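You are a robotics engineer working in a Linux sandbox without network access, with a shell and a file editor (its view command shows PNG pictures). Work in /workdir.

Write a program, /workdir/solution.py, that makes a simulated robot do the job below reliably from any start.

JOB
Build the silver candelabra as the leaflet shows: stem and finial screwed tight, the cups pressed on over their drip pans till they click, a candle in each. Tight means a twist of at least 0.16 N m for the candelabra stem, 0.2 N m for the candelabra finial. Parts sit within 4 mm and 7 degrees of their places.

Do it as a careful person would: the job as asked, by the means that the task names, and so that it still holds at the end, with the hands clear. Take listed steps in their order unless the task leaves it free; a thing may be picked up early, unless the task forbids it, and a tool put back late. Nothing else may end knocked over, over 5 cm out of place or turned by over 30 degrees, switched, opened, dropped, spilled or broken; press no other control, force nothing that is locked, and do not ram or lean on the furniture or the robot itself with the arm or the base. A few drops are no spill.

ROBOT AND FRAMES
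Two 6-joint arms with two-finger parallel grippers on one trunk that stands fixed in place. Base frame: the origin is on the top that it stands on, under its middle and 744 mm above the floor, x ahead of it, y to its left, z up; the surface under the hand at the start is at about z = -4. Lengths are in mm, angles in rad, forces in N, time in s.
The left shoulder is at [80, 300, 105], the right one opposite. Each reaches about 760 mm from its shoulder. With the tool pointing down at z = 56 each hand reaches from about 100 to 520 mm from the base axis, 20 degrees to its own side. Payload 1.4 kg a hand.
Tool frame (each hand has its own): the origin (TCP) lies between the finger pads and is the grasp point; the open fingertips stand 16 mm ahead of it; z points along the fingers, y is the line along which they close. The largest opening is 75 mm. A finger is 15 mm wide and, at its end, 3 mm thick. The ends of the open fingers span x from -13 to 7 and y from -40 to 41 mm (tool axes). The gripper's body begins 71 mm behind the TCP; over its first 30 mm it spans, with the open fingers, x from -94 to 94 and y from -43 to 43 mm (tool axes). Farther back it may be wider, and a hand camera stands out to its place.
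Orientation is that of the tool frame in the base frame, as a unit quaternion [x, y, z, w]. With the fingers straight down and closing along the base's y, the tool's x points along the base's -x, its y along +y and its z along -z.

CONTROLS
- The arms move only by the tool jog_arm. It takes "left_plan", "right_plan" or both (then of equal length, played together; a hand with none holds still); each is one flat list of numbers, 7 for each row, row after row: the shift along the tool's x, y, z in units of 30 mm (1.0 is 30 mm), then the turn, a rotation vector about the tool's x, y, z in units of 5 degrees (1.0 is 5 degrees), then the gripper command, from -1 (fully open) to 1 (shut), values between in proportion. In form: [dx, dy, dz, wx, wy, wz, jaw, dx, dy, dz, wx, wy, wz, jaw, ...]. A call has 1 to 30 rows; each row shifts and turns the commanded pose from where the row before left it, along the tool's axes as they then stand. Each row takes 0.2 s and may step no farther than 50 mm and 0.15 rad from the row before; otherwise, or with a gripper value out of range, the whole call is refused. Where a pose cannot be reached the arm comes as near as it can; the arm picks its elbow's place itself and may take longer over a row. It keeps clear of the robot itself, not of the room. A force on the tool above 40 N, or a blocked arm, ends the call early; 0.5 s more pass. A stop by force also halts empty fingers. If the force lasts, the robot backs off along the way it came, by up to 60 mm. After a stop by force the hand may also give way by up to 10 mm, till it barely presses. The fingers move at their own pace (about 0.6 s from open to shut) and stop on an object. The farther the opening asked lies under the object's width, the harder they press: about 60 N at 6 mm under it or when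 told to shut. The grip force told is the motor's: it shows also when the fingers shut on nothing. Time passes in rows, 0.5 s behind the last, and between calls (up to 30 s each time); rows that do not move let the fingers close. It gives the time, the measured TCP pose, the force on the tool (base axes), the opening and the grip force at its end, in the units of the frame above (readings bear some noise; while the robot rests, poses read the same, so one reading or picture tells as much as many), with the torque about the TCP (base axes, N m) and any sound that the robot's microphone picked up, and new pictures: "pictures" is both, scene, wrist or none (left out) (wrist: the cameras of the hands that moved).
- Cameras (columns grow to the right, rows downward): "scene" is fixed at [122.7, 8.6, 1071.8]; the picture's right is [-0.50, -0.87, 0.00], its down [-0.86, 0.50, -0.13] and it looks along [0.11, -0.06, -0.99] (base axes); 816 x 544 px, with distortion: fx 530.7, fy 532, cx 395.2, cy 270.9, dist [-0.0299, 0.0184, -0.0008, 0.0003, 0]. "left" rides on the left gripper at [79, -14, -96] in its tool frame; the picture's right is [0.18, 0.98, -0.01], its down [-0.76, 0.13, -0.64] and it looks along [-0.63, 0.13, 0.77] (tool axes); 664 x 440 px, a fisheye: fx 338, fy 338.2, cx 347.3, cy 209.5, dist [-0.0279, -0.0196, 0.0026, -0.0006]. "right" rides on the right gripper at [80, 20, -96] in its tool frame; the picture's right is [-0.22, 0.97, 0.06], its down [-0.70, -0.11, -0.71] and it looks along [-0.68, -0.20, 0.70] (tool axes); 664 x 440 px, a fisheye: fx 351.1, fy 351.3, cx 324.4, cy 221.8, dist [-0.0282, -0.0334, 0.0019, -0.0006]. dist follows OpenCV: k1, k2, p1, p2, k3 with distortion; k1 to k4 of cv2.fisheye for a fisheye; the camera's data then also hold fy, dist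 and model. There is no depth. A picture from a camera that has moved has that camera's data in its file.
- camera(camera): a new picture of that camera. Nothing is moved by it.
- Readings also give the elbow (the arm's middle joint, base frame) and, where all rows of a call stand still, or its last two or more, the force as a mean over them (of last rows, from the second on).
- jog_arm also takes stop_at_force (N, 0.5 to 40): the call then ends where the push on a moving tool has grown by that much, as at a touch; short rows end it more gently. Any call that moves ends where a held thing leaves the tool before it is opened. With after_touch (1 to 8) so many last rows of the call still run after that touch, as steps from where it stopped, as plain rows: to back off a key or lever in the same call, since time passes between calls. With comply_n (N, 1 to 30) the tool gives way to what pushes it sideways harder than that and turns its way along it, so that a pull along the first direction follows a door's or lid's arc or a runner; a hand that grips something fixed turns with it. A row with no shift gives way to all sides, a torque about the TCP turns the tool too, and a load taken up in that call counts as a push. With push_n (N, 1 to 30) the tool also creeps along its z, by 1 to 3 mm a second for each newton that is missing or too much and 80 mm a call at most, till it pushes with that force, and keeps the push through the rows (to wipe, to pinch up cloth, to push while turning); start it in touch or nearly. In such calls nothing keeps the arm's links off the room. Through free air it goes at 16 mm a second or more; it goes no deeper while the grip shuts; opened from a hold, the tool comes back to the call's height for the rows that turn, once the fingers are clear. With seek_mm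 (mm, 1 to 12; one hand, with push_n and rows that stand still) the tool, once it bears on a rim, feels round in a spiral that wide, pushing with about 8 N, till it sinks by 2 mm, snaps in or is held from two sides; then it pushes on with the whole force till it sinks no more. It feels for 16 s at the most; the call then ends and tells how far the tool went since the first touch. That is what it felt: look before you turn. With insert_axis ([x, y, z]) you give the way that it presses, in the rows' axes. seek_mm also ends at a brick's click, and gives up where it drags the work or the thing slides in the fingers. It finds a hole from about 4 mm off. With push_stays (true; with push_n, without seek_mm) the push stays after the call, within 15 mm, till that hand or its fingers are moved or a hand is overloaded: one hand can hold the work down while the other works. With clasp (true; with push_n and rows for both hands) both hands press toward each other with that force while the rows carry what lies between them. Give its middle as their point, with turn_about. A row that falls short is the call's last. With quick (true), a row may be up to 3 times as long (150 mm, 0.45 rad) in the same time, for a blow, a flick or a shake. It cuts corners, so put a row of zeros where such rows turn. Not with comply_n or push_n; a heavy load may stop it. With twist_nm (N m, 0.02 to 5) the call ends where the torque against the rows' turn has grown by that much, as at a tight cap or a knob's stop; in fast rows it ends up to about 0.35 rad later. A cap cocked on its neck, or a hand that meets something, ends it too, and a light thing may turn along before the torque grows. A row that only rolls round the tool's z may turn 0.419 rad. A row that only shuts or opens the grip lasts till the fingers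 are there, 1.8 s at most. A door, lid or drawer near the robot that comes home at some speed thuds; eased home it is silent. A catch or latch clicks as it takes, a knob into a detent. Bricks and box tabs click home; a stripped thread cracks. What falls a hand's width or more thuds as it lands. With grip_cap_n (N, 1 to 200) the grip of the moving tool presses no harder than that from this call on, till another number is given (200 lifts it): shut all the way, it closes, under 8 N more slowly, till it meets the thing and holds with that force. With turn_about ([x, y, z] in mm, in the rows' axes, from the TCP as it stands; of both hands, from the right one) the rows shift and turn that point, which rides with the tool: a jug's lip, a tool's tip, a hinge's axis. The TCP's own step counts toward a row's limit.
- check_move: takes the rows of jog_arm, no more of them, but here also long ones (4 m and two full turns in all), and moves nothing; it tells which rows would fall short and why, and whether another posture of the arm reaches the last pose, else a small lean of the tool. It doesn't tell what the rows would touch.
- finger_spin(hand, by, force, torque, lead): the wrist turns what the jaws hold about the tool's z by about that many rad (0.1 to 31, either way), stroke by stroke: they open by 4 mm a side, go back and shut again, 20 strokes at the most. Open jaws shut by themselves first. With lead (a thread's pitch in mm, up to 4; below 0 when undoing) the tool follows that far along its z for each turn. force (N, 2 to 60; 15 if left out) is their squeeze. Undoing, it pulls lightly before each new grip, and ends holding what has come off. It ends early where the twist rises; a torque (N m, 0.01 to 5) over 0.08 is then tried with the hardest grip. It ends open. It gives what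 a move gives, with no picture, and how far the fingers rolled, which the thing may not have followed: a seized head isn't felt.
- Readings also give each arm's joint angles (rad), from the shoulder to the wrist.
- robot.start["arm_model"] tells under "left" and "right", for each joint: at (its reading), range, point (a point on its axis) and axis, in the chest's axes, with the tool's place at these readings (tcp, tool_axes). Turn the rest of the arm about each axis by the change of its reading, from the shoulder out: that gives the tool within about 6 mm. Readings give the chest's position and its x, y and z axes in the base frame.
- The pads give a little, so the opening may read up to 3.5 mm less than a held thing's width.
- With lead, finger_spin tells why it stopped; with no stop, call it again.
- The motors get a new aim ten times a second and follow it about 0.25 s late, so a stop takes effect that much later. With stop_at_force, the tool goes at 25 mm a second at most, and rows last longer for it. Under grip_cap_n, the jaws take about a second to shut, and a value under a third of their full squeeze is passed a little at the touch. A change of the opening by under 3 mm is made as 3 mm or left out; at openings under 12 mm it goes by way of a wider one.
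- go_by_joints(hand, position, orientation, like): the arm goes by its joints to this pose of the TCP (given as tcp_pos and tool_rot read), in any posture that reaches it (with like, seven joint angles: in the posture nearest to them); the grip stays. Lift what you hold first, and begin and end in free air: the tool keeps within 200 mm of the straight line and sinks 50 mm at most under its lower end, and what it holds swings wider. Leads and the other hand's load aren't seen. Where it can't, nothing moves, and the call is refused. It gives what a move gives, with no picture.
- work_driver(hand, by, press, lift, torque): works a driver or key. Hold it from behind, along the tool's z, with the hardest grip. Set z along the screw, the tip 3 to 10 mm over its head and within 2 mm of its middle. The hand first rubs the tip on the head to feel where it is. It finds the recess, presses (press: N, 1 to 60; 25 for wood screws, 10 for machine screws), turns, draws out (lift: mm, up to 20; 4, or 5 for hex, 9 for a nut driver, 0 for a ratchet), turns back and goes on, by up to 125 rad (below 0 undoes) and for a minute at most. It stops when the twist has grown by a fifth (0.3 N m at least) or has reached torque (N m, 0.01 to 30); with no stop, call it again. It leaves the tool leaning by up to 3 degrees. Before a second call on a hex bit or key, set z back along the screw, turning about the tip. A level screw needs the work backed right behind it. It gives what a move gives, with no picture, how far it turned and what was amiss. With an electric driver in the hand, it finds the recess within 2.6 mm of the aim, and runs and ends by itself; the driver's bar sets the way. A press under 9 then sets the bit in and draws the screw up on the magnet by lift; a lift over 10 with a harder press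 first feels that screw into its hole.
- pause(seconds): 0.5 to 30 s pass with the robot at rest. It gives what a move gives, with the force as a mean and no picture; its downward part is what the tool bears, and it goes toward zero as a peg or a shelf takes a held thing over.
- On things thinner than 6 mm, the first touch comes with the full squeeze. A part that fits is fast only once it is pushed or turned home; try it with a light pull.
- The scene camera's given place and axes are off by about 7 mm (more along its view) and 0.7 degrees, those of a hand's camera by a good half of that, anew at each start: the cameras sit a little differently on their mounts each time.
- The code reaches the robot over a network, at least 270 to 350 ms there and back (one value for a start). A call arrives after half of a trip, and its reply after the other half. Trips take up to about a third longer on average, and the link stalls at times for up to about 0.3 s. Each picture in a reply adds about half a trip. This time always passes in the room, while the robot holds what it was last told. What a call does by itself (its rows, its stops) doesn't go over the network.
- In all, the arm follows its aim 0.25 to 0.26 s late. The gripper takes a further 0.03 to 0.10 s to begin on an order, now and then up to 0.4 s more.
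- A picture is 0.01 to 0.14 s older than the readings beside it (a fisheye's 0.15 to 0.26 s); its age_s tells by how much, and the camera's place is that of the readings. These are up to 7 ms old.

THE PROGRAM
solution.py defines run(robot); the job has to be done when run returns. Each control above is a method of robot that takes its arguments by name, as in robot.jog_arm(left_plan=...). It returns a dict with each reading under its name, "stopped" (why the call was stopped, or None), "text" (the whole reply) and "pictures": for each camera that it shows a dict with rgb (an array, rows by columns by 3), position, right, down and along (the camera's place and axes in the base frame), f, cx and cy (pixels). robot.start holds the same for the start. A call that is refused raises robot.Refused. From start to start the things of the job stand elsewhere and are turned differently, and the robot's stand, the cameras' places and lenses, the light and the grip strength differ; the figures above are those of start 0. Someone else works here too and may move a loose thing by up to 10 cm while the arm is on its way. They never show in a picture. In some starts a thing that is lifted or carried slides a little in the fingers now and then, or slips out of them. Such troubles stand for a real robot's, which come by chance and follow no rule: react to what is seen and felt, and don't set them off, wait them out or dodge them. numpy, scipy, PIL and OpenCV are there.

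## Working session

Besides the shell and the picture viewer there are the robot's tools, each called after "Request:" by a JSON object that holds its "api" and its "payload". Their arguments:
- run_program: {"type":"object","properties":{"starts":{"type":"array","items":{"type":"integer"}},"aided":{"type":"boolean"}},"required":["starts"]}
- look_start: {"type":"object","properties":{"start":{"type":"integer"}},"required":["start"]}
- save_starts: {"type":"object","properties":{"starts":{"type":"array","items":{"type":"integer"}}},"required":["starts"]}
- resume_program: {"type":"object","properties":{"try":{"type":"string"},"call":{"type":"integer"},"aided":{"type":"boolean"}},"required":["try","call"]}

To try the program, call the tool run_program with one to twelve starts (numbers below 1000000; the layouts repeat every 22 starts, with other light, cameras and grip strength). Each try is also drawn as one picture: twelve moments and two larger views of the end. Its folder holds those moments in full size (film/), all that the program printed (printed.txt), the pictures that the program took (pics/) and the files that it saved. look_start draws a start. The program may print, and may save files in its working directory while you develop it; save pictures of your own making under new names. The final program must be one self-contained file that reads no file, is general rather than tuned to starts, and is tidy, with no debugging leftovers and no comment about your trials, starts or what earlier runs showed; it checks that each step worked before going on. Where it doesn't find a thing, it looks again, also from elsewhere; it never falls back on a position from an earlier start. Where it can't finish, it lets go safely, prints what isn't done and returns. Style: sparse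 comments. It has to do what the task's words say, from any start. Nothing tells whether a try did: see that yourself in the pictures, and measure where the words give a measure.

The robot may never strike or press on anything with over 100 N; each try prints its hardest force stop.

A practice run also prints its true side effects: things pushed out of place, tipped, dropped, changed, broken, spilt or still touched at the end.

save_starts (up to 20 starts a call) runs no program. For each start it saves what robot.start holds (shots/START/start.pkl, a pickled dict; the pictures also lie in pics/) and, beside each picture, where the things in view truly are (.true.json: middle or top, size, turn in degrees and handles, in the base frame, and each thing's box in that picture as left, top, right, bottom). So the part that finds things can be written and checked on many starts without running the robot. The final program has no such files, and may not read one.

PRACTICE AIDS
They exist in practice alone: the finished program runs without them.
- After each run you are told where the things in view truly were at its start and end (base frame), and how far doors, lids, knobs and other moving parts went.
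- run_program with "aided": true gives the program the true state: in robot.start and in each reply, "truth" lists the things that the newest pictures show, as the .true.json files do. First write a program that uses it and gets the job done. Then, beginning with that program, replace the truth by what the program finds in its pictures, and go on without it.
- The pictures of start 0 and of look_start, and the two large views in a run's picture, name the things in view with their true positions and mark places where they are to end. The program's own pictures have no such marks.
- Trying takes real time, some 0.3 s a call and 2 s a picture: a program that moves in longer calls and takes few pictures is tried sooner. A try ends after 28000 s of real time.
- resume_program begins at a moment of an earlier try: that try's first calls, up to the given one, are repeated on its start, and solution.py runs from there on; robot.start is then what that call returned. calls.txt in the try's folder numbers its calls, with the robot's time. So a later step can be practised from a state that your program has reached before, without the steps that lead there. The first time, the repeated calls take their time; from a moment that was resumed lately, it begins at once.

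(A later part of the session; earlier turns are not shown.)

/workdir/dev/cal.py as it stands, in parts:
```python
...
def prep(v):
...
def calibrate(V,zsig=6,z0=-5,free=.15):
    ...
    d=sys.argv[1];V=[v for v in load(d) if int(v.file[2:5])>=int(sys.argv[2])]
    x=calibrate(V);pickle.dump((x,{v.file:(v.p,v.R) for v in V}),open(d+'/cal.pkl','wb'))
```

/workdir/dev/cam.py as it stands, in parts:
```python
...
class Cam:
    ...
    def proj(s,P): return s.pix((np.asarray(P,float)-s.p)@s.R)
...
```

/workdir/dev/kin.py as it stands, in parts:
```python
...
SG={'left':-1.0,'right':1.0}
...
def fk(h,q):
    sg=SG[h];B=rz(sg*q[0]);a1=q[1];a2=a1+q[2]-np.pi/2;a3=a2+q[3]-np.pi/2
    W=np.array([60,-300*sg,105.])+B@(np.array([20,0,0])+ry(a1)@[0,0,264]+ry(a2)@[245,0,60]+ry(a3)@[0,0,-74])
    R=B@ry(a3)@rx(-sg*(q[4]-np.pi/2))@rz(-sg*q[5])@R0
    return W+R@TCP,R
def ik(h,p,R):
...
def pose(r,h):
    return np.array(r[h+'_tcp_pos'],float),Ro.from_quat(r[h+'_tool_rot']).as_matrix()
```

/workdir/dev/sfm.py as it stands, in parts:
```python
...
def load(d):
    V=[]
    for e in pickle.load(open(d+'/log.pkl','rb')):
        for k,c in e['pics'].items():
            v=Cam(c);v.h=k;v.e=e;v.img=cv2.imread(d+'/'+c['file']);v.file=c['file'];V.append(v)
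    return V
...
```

View /tmp/m.png

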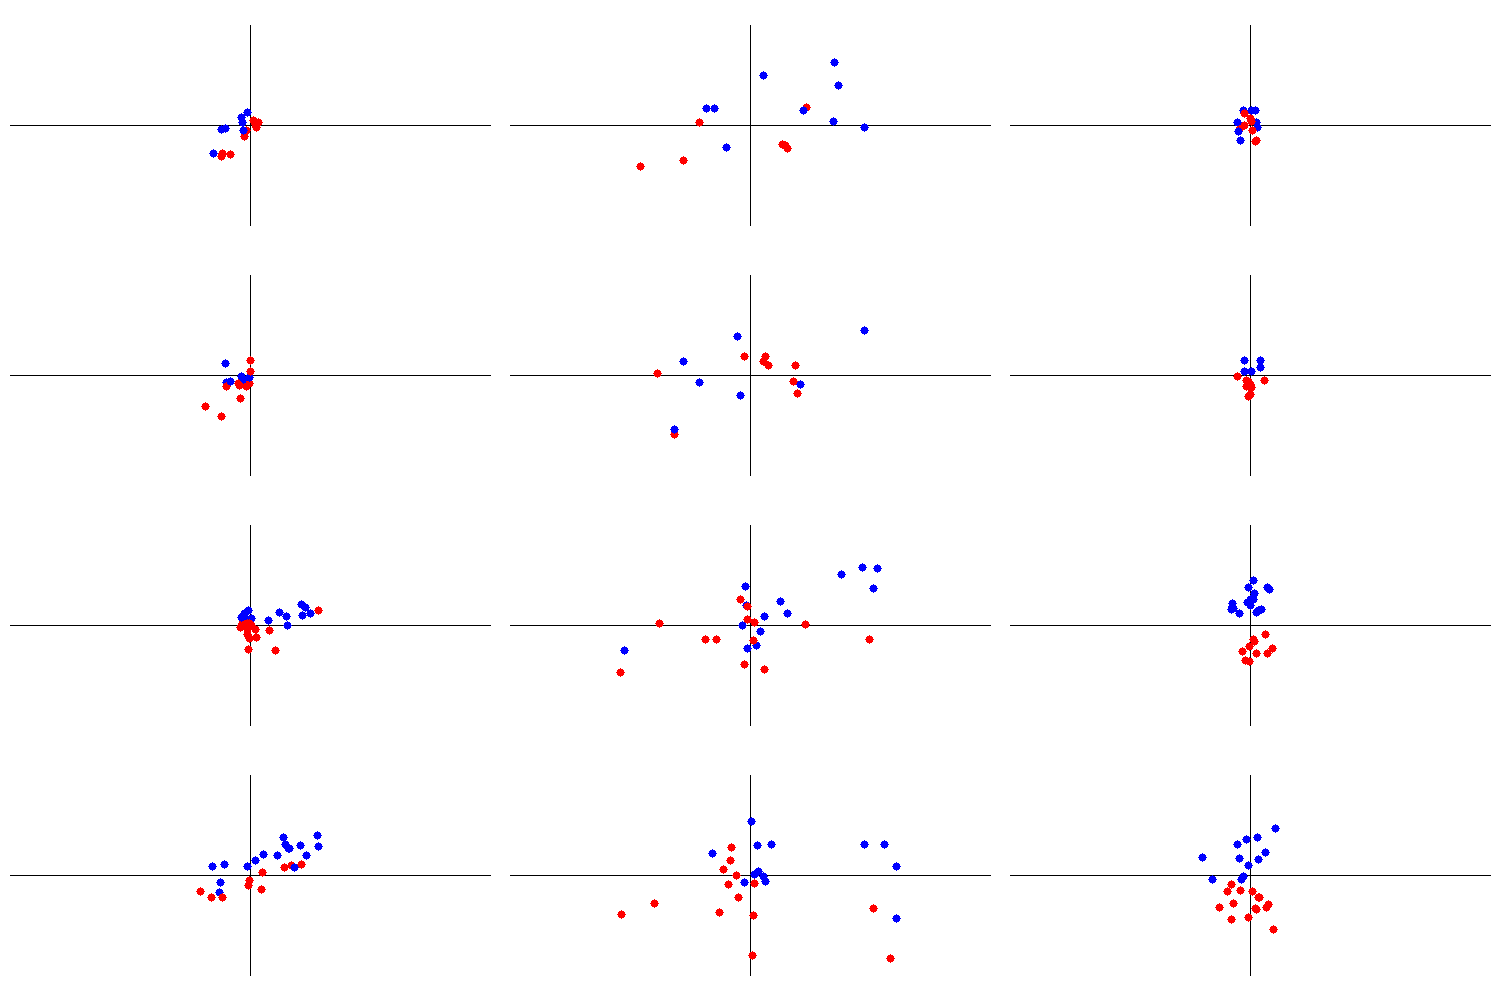

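```bash
cd /workdir; export OMP_NUM_THREADS=1; python3 dev/cal.py runs/004_start0 1 | tail -6; cat > /tmp/a.py <<'E'
import sys;sys.path.insert(0,'dev')
from cal import *
im=np.full((900,1800,3),255,np.uint8)
for row,(d,k) in enumerate((('runs/004_start0',1),('runs/004_start4',1))):
    V=[v for v in load(d) if int(v.file[2:5])>=k];x,_=pickle.load(open(d+'/cal.pkl','rb'))
    for v in V: prep(v)
    for hi,h in enumerate(SG):
        for j in range(6):
            cx,cy=150+300*j,112+225*(2*row+hi);cv2.line(im,(cx-140,cy),(cx+140,cy),(0,0,0))
            Q=np.array([v.q[j] for v in V if v.h==h])
            for i,v in enumerate(V):
                if v.h!=h: continue
                e=x[55+6*i+j]
                cv2.circle(im,(int(cx-135+270*(v.q[j]-Q.min())/np.ptp(Q)),int(cy-e*200)),4,(0,0,255) if v.lag[j]>0 else (255,0,0),-1)
            cv2.putText(im,'%.2f %.2f'%(Q.min(),Q.max()),(cx-60,cy+100),0,.6,0)
cv2.imwrite('/tmp/m.png',im)
E
python3 /tmp/a.py
```

```text
L [ 0.93 -0.15 -0.37 -1.    1.    0.79  2.4  -1.15 -7.39 -0.4  -0.45  0.02  0.    0.04 -0.03  0.08  0.43 -0.16 -0.29 -0.07 -0.02 -0.16 -0.16 -0.34]
R [-0.49 -0.44 -0.04  0.16  0.53  2.66  2.61 -0.51 -2.14 -0.37  0.14  0.07  0.    0.04  0.05  0.56 -0.09  0.5  -0.27 -0.05 -0.06 -0.16 -0.35 -0.46]
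sd [0.06 0.14 0.61 0.19 0.04 0.29 0.21 0.65 0.42 0.04 0.05 0.29 0.   0.02 0.12 0.15 0.17 1.69 0.09 0.04 0.04 0.05 0.05 0.05]
S [ 8.32 -1.31 15.96 -0.42  0.54 -1.16  2.77] [1.02 0.91 0.92 0.04 0.06 0.04 0.75]
left [0.06 0.06 0.07 0.06 0.16 0.11] [0.07 0.07 0.07 0.07 0.06 0.07]
right [0.09 0.07 0.06 0.09 0.21 0.1 ] [0.07 0.07 0.09 0.08 0.07 0.09]
```

View /tmp/m.png

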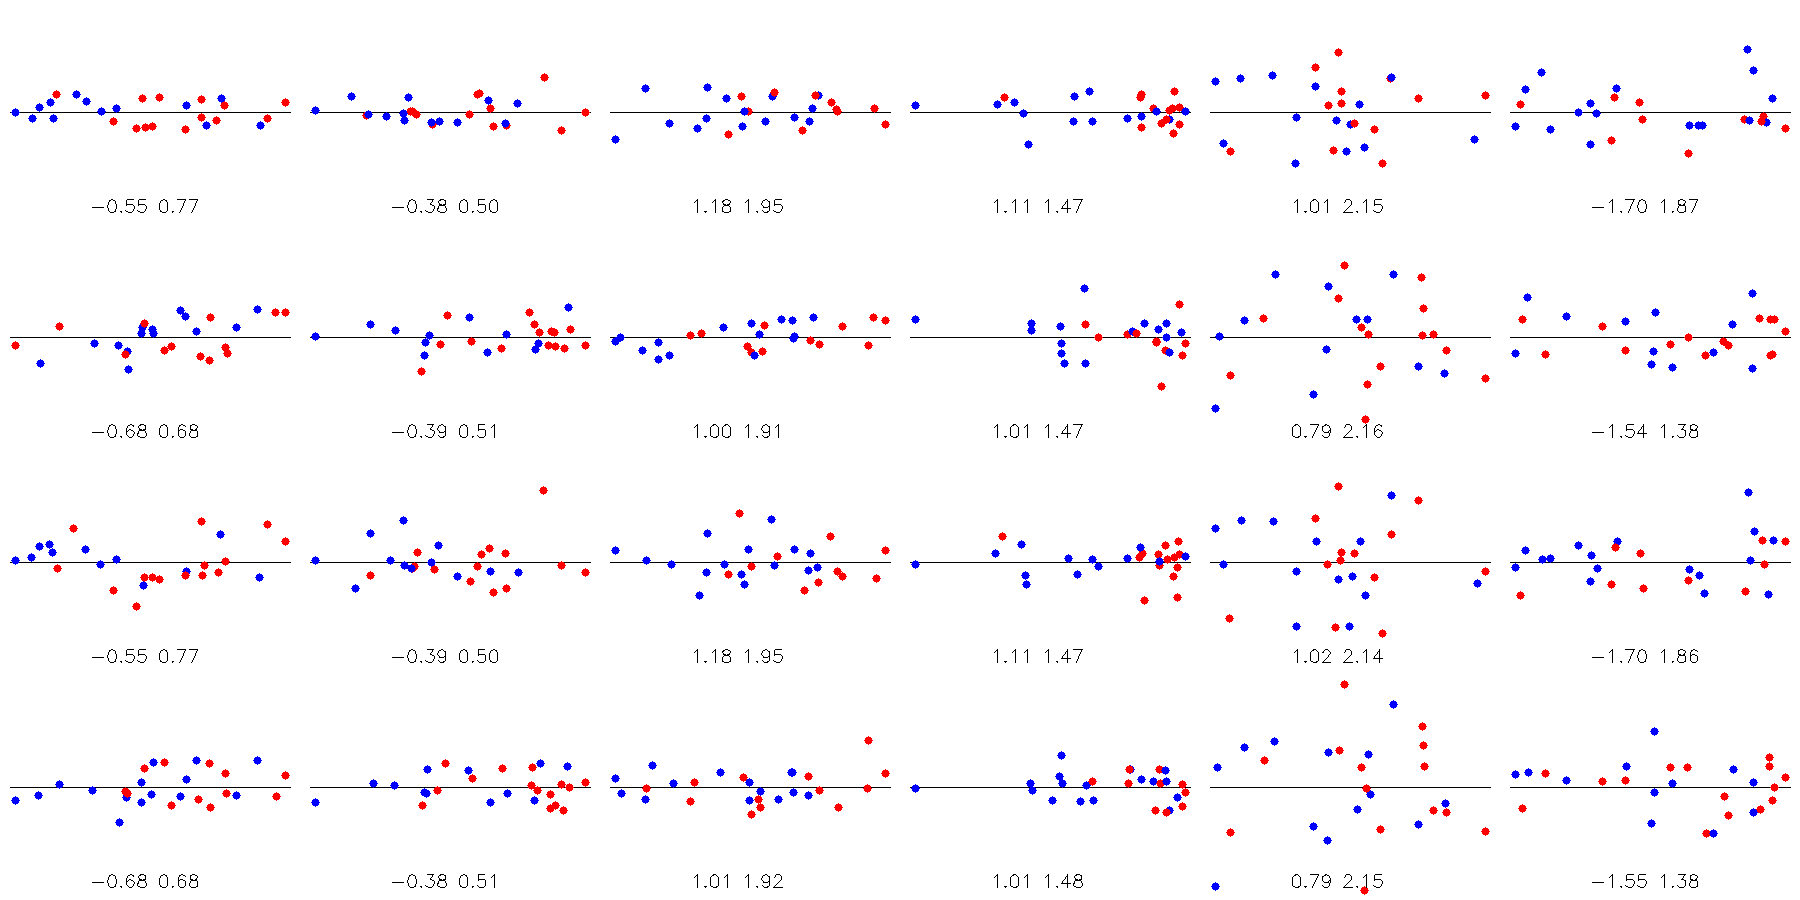

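```bash
cd /workdir; cat > /tmp/a.py <<'E'
import sys;sys.path.insert(0,'dev')
from cal import *
X=[];Y=[]
for row,(d,k) in enumerate((('runs/004_start0',1),('runs/004_start4',1),('runs/006_start0',31))):
    V=[v for v in load(d) if int(v.file[2:5])>=k];x,_=pickle.load(open(d+'/cal.pkl','rb'))
    for v in V: prep(v)
    for hi,h in enumerate(SG):
        y=x[24*hi:24*hi+24];a=[];b=[]
        for i,v in enumerate(V):
            if v.h!=h: continue
            b.append(y[12:18]*v.g+y[18:24]*v.lag+x[55+6*i:61+6*i]);a.append(np.r_[np.clip(v.lag/.5,-1,1),v.g[1:5],np.sin(v.q[5]),np.cos(v.q[5])])
        X+=list(a-np.mean(a,0));Y+=list(b-np.mean(b,0))
X=np.array(X);Y=np.array(Y);B=np.linalg.lstsq(X,Y,rcond=None)[0]
print(B.T);print(Y.std(0),(Y-X@B).std(0))
E
python3 /tmp/a.py
```

```text
[[-0.16 -0.   -0.    0.    0.01 -0.    0.    0.16 -0.11 -0.11  0.04  0.02]
 [ 0.02 -0.05 -0.    0.01  0.01  0.01  0.04  0.11 -0.23 -0.08  0.    0.02]
 [ 0.02 -0.01 -0.05 -0.01  0.    0.01 -0.01 -0.05  0.02 -0.05 -0.   -0.04]
 [-0.02 -0.    0.01 -0.09  0.01 -0.03  0.01  0.24  0.34 -0.08  0.03 -0.07]
 [ 0.09  0.07  0.05 -0.01 -0.15  0.02  0.    0.16  0.22  0.22  0.04 -0.05]
 [-0.01  0.01  0.02 -0.    0.01 -0.23 -0.    0.11 -0.03  0.14 -0.04 -0.02]]
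[0.14 0.1  0.09 0.15 0.29 0.25] [0.08 0.07 0.08 0.08 0.22 0.14]
```

```bash
cd /workdir; export OMP_NUM_THREADS=1
cat > /tmp/a.py <<'E'
import sys;sys.path.insert(0,'dev')
from cal import *
A=[v for v in load('runs/005_start0') if 'at' in v.e];B=load('runs/006_start0')[3:]
for v in A: v.file='5'+v.file
V=A+B;x=calibrate(V,.01,-4)
for v in V:
    if v.h!='scene':
        y=x[:24] if v.h=='left' else x[24:48];v.mp=v.mp+y[6:9];v.mR=Ro.from_rotvec(y[9:12]*D).as_matrix()@v.mR
    del v.layers
pickle.dump(V,open('/tmp/V0.pkl','wb'))
E
python3 /tmp/a.py | tail -6
cat > dev/grid.py <<'E'
from cal import *
def sheet(v,o,ex,ey,xr,yr,s=8,step=5):
    xs=np.arange(xr[0],xr[1],1/s);ys=np.arange(yr[0],yr[1],1/s)
    uv=v.proj(np.array(o)+xs[None,:,None]*ex+ys[:,None,None]*ey).astype(np.float32)
    im=cv2.remap(v.img,uv[...,0],uv[...,1],cv2.INTER_CUBIC)
    for x in range(int(np.ceil(xr[0]/step))*step,xr[1],step):
        for y in range(int(np.ceil(yr[0]/step))*step,yr[1],step):
            cv2.circle(im,(int((x-xr[0])*s),int((y-yr[0])*s)),1,(0,0,255) if x%(2*step)==0 and y%(2*step)==0 else (255,100,0),-1)
        if x%(2*step)==0: cv2.putText(im,str(x),(int((x-xr[0])*s)-8,12),0,.45,(0,0,255))
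    for y in range(int(np.ceil(yr[0]/step/2))*2*step,yr[1],2*step): cv2.putText(im,str(y),(0,int((y-yr[0])*s)+4),0,.45,(0,0,255))
    return im
def paste(rows,out='/tmp/m.png'):
    R=[np.hstack([np.pad(i,((0,max(j.shape[0] for j in r)-i.shape[0]),(0,0),(0,0))) for i in r]) for r in rows]
    cv2.imwrite(out,np.vstack([np.pad(i,((0,0),(0,max(j.shape[1] for j in R)-i.shape[1]),(0,0))) for i in R]))
E
cat > /tmp/b.py <<'E'
import sys;sys.path.insert(0,'dev')
from grid import *
V={v.file[:-4]:v for v in pickle.load(open('/tmp/V0.pkl','rb'))}
print([(t['centre'],t['yaw'],t['tilt']) for t in V['5im050_right'].e['truth'] if 'cup' in t['name']])
def tool(v):
    e=v.e;q=ik('right',*pose(e,'right'));return fk('right',q+D*np.array([-.4,-.1,.3,-.3,.6,2.65]))
T=[]
for k,ax in (('im012_left',0),('im022_left',1),('im028_left',1)):
    v=V[k];p,R=tool(v);T.append(sheet(v,p-R[:,0]*(0 if ax==0 else 25),R[:,ax],R[:,2],(-160,130) if ax==0 else (-130,130),(-300,30),2.4,10))
paste([[np.clip((t/255.)**.6*255,0,255).astype(np.uint8) for t in T]])
E
python3 /tmp/b.py
```

```text
L [ 0.82 -0.17 -0.19 -1.15  1.06  0.83  2.49 -0.98 -6.82 -0.44 -0.25  0.01  0.    0.04 -0.01  0.69  0.86 -0.   -0.   -0.04  0.01  0.02 -0.01  0.  ]
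R [-0.44 -0.28  0.15 -0.09  0.67  2.62  2.38 -0.71 -1.82 -0.22  0.27  0.06  0.    0.05  0.03  0.65  0.88  1.1  -0.02 -0.02 -0.02 -0.02 -0.04 -0.03]
sd [0.05 0.12 0.46 0.12 0.04 0.29 0.2  0.65 0.46 0.04 0.06 0.29 0.   0.01 0.09 0.1  0.3  1.95 0.01 0.01 0.01 0.01 0.01 0.  ]
S [12.37 -1.49 15.65 -0.4   0.76 -1.04  0.  ] [1.16 1.19 0.63 0.06 0.06 0.03 0.01]
left [0.15 0.09 0.1  0.09 0.19 0.11] [0.06 0.07 0.08 0.07 0.07 0.07]
right [0.18 0.11 0.12 0.12 0.2  0.23] [0.06 0.07 0.08 0.08 0.07 0.07]
[]
```

View /tmp/m.png

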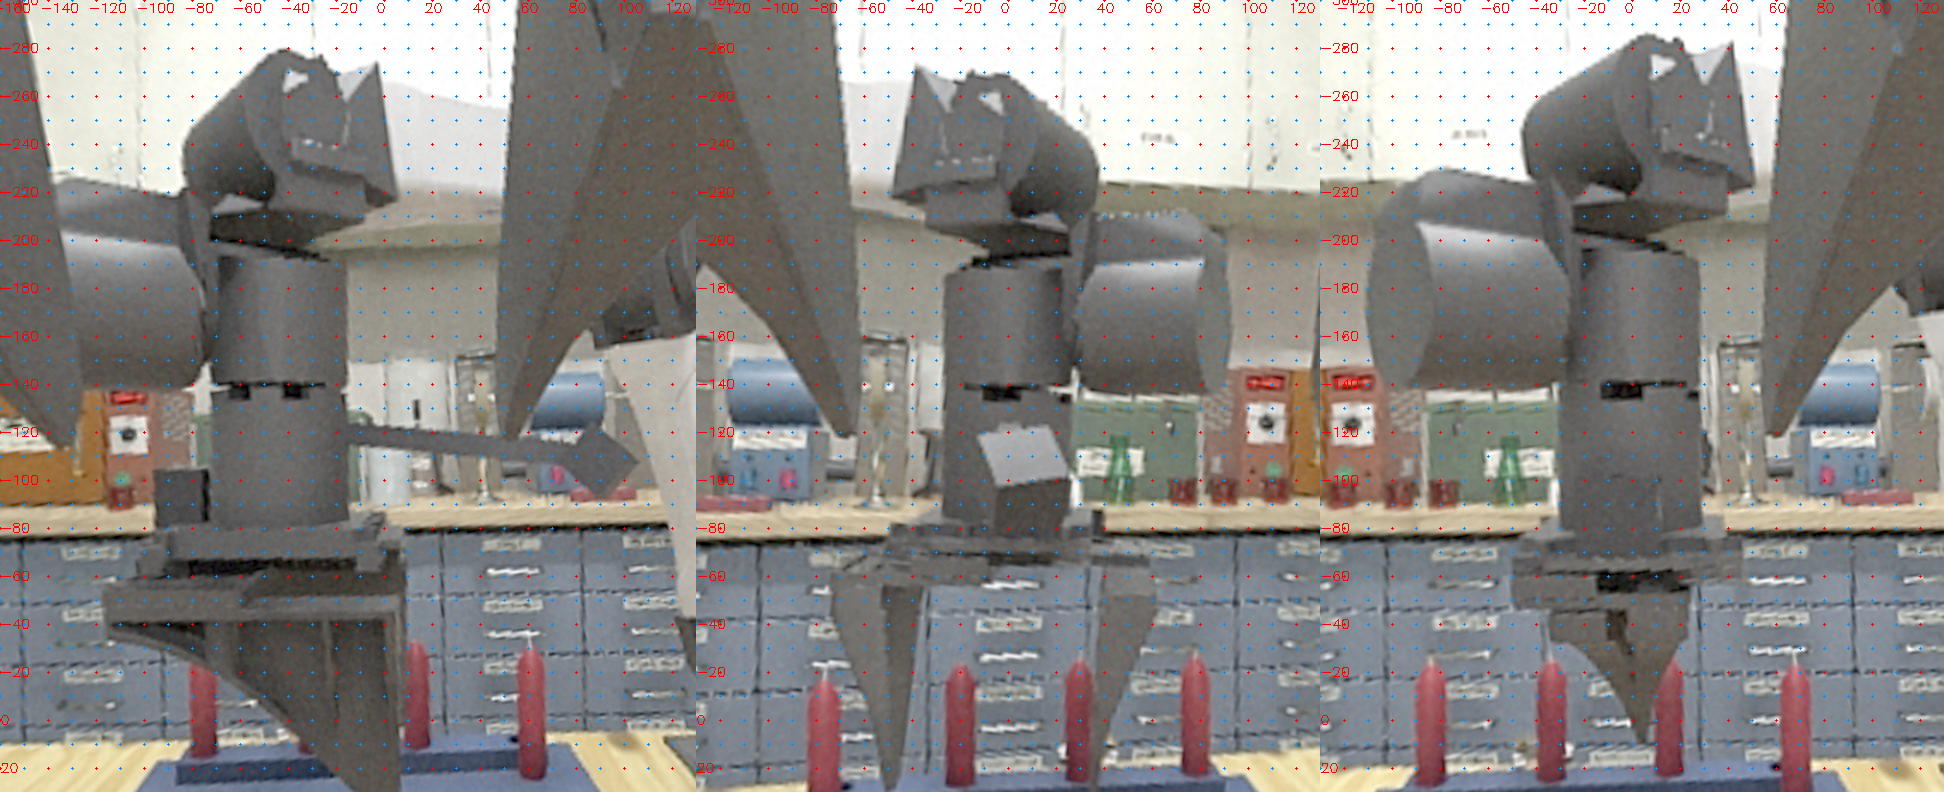

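```bash
cd /workdir; cat > /tmp/b.py <<'E'
import sys;sys.path.insert(0,'dev')
from grid import *
V={v.file[:-4]:v for v in pickle.load(open('/tmp/V0.pkl','rb'))}
def tool(v):
    e=v.e;q=ik('right',*pose(e,'right'));return fk('right',q+D*np.array([-.4,-.1,.3,-.3,.6,2.65]))
v=V['im014_left'];p,R=tool(v);t=sheet(v,p+R[:,1]*3,R[:,0],R[:,2],(-110,20),(-90,30),4,5)
F=np.clip((t/255.)**.6*255,0,255).astype(np.uint8)
def rev(k,c,az,tilt,xr,yr,s=9):
    v=V[k];c=np.array(c,float);a=np.array([np.cos(az*D)*np.sin(tilt*D),np.sin(az*D)*np.sin(tilt*D),np.cos(tilt*D)]);n=np.cross(a,v.p-c);n/=np.linalg.norm(n)
    print(k,np.degrees(np.arccos(a@(v.p-c)/np.linalg.norm(v.p-c))))
    return sheet(v,c,a,n,xr,yr,s)
v=V['5im050_right'];a=v.hit([347,120],9.5);b=v.hit([436,131],5);print(a,b);az=np.degrees(np.arctan2(*(a-b)[1::-1]))
v=V['5im020_left'];print(v.hit([60,445],12),v.hit([218,492],9))
S=rev('5im008_left',[441,84,11],117,91,(-70,70),(-25,25))
Fi=rev('5im032_left',[156,282,9],-31,85,(-42,42),(-22,22))
C=rev('5im050_right',(a+b)/2,az,82,(-26,26),(-20,20),12)
v=V['5im029_left'];ex=np.array([np.cos(-106*D),np.sin(-106*D),0]);ez=np.array([np.sin(-106*D)*.99,-np.cos(-106*D)*.99,.139])
A=sheet(v,[220,199,11],ex,-ez,(-55,55),(-38,38),9)
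paste([[F,S],[Fi,C],[A]])
E
python3 /tmp/b.py
```

```text
[239.3  -70.08   9.5 ] [215.5  -34.51   5.  ]
[-64.12  14.65  12.  ] [ -23.22 -143.15    9.  ]
5im008_left 111.97713461290749
5im032_left 86.69909608912296
5im050_right 78.55056433327547
```

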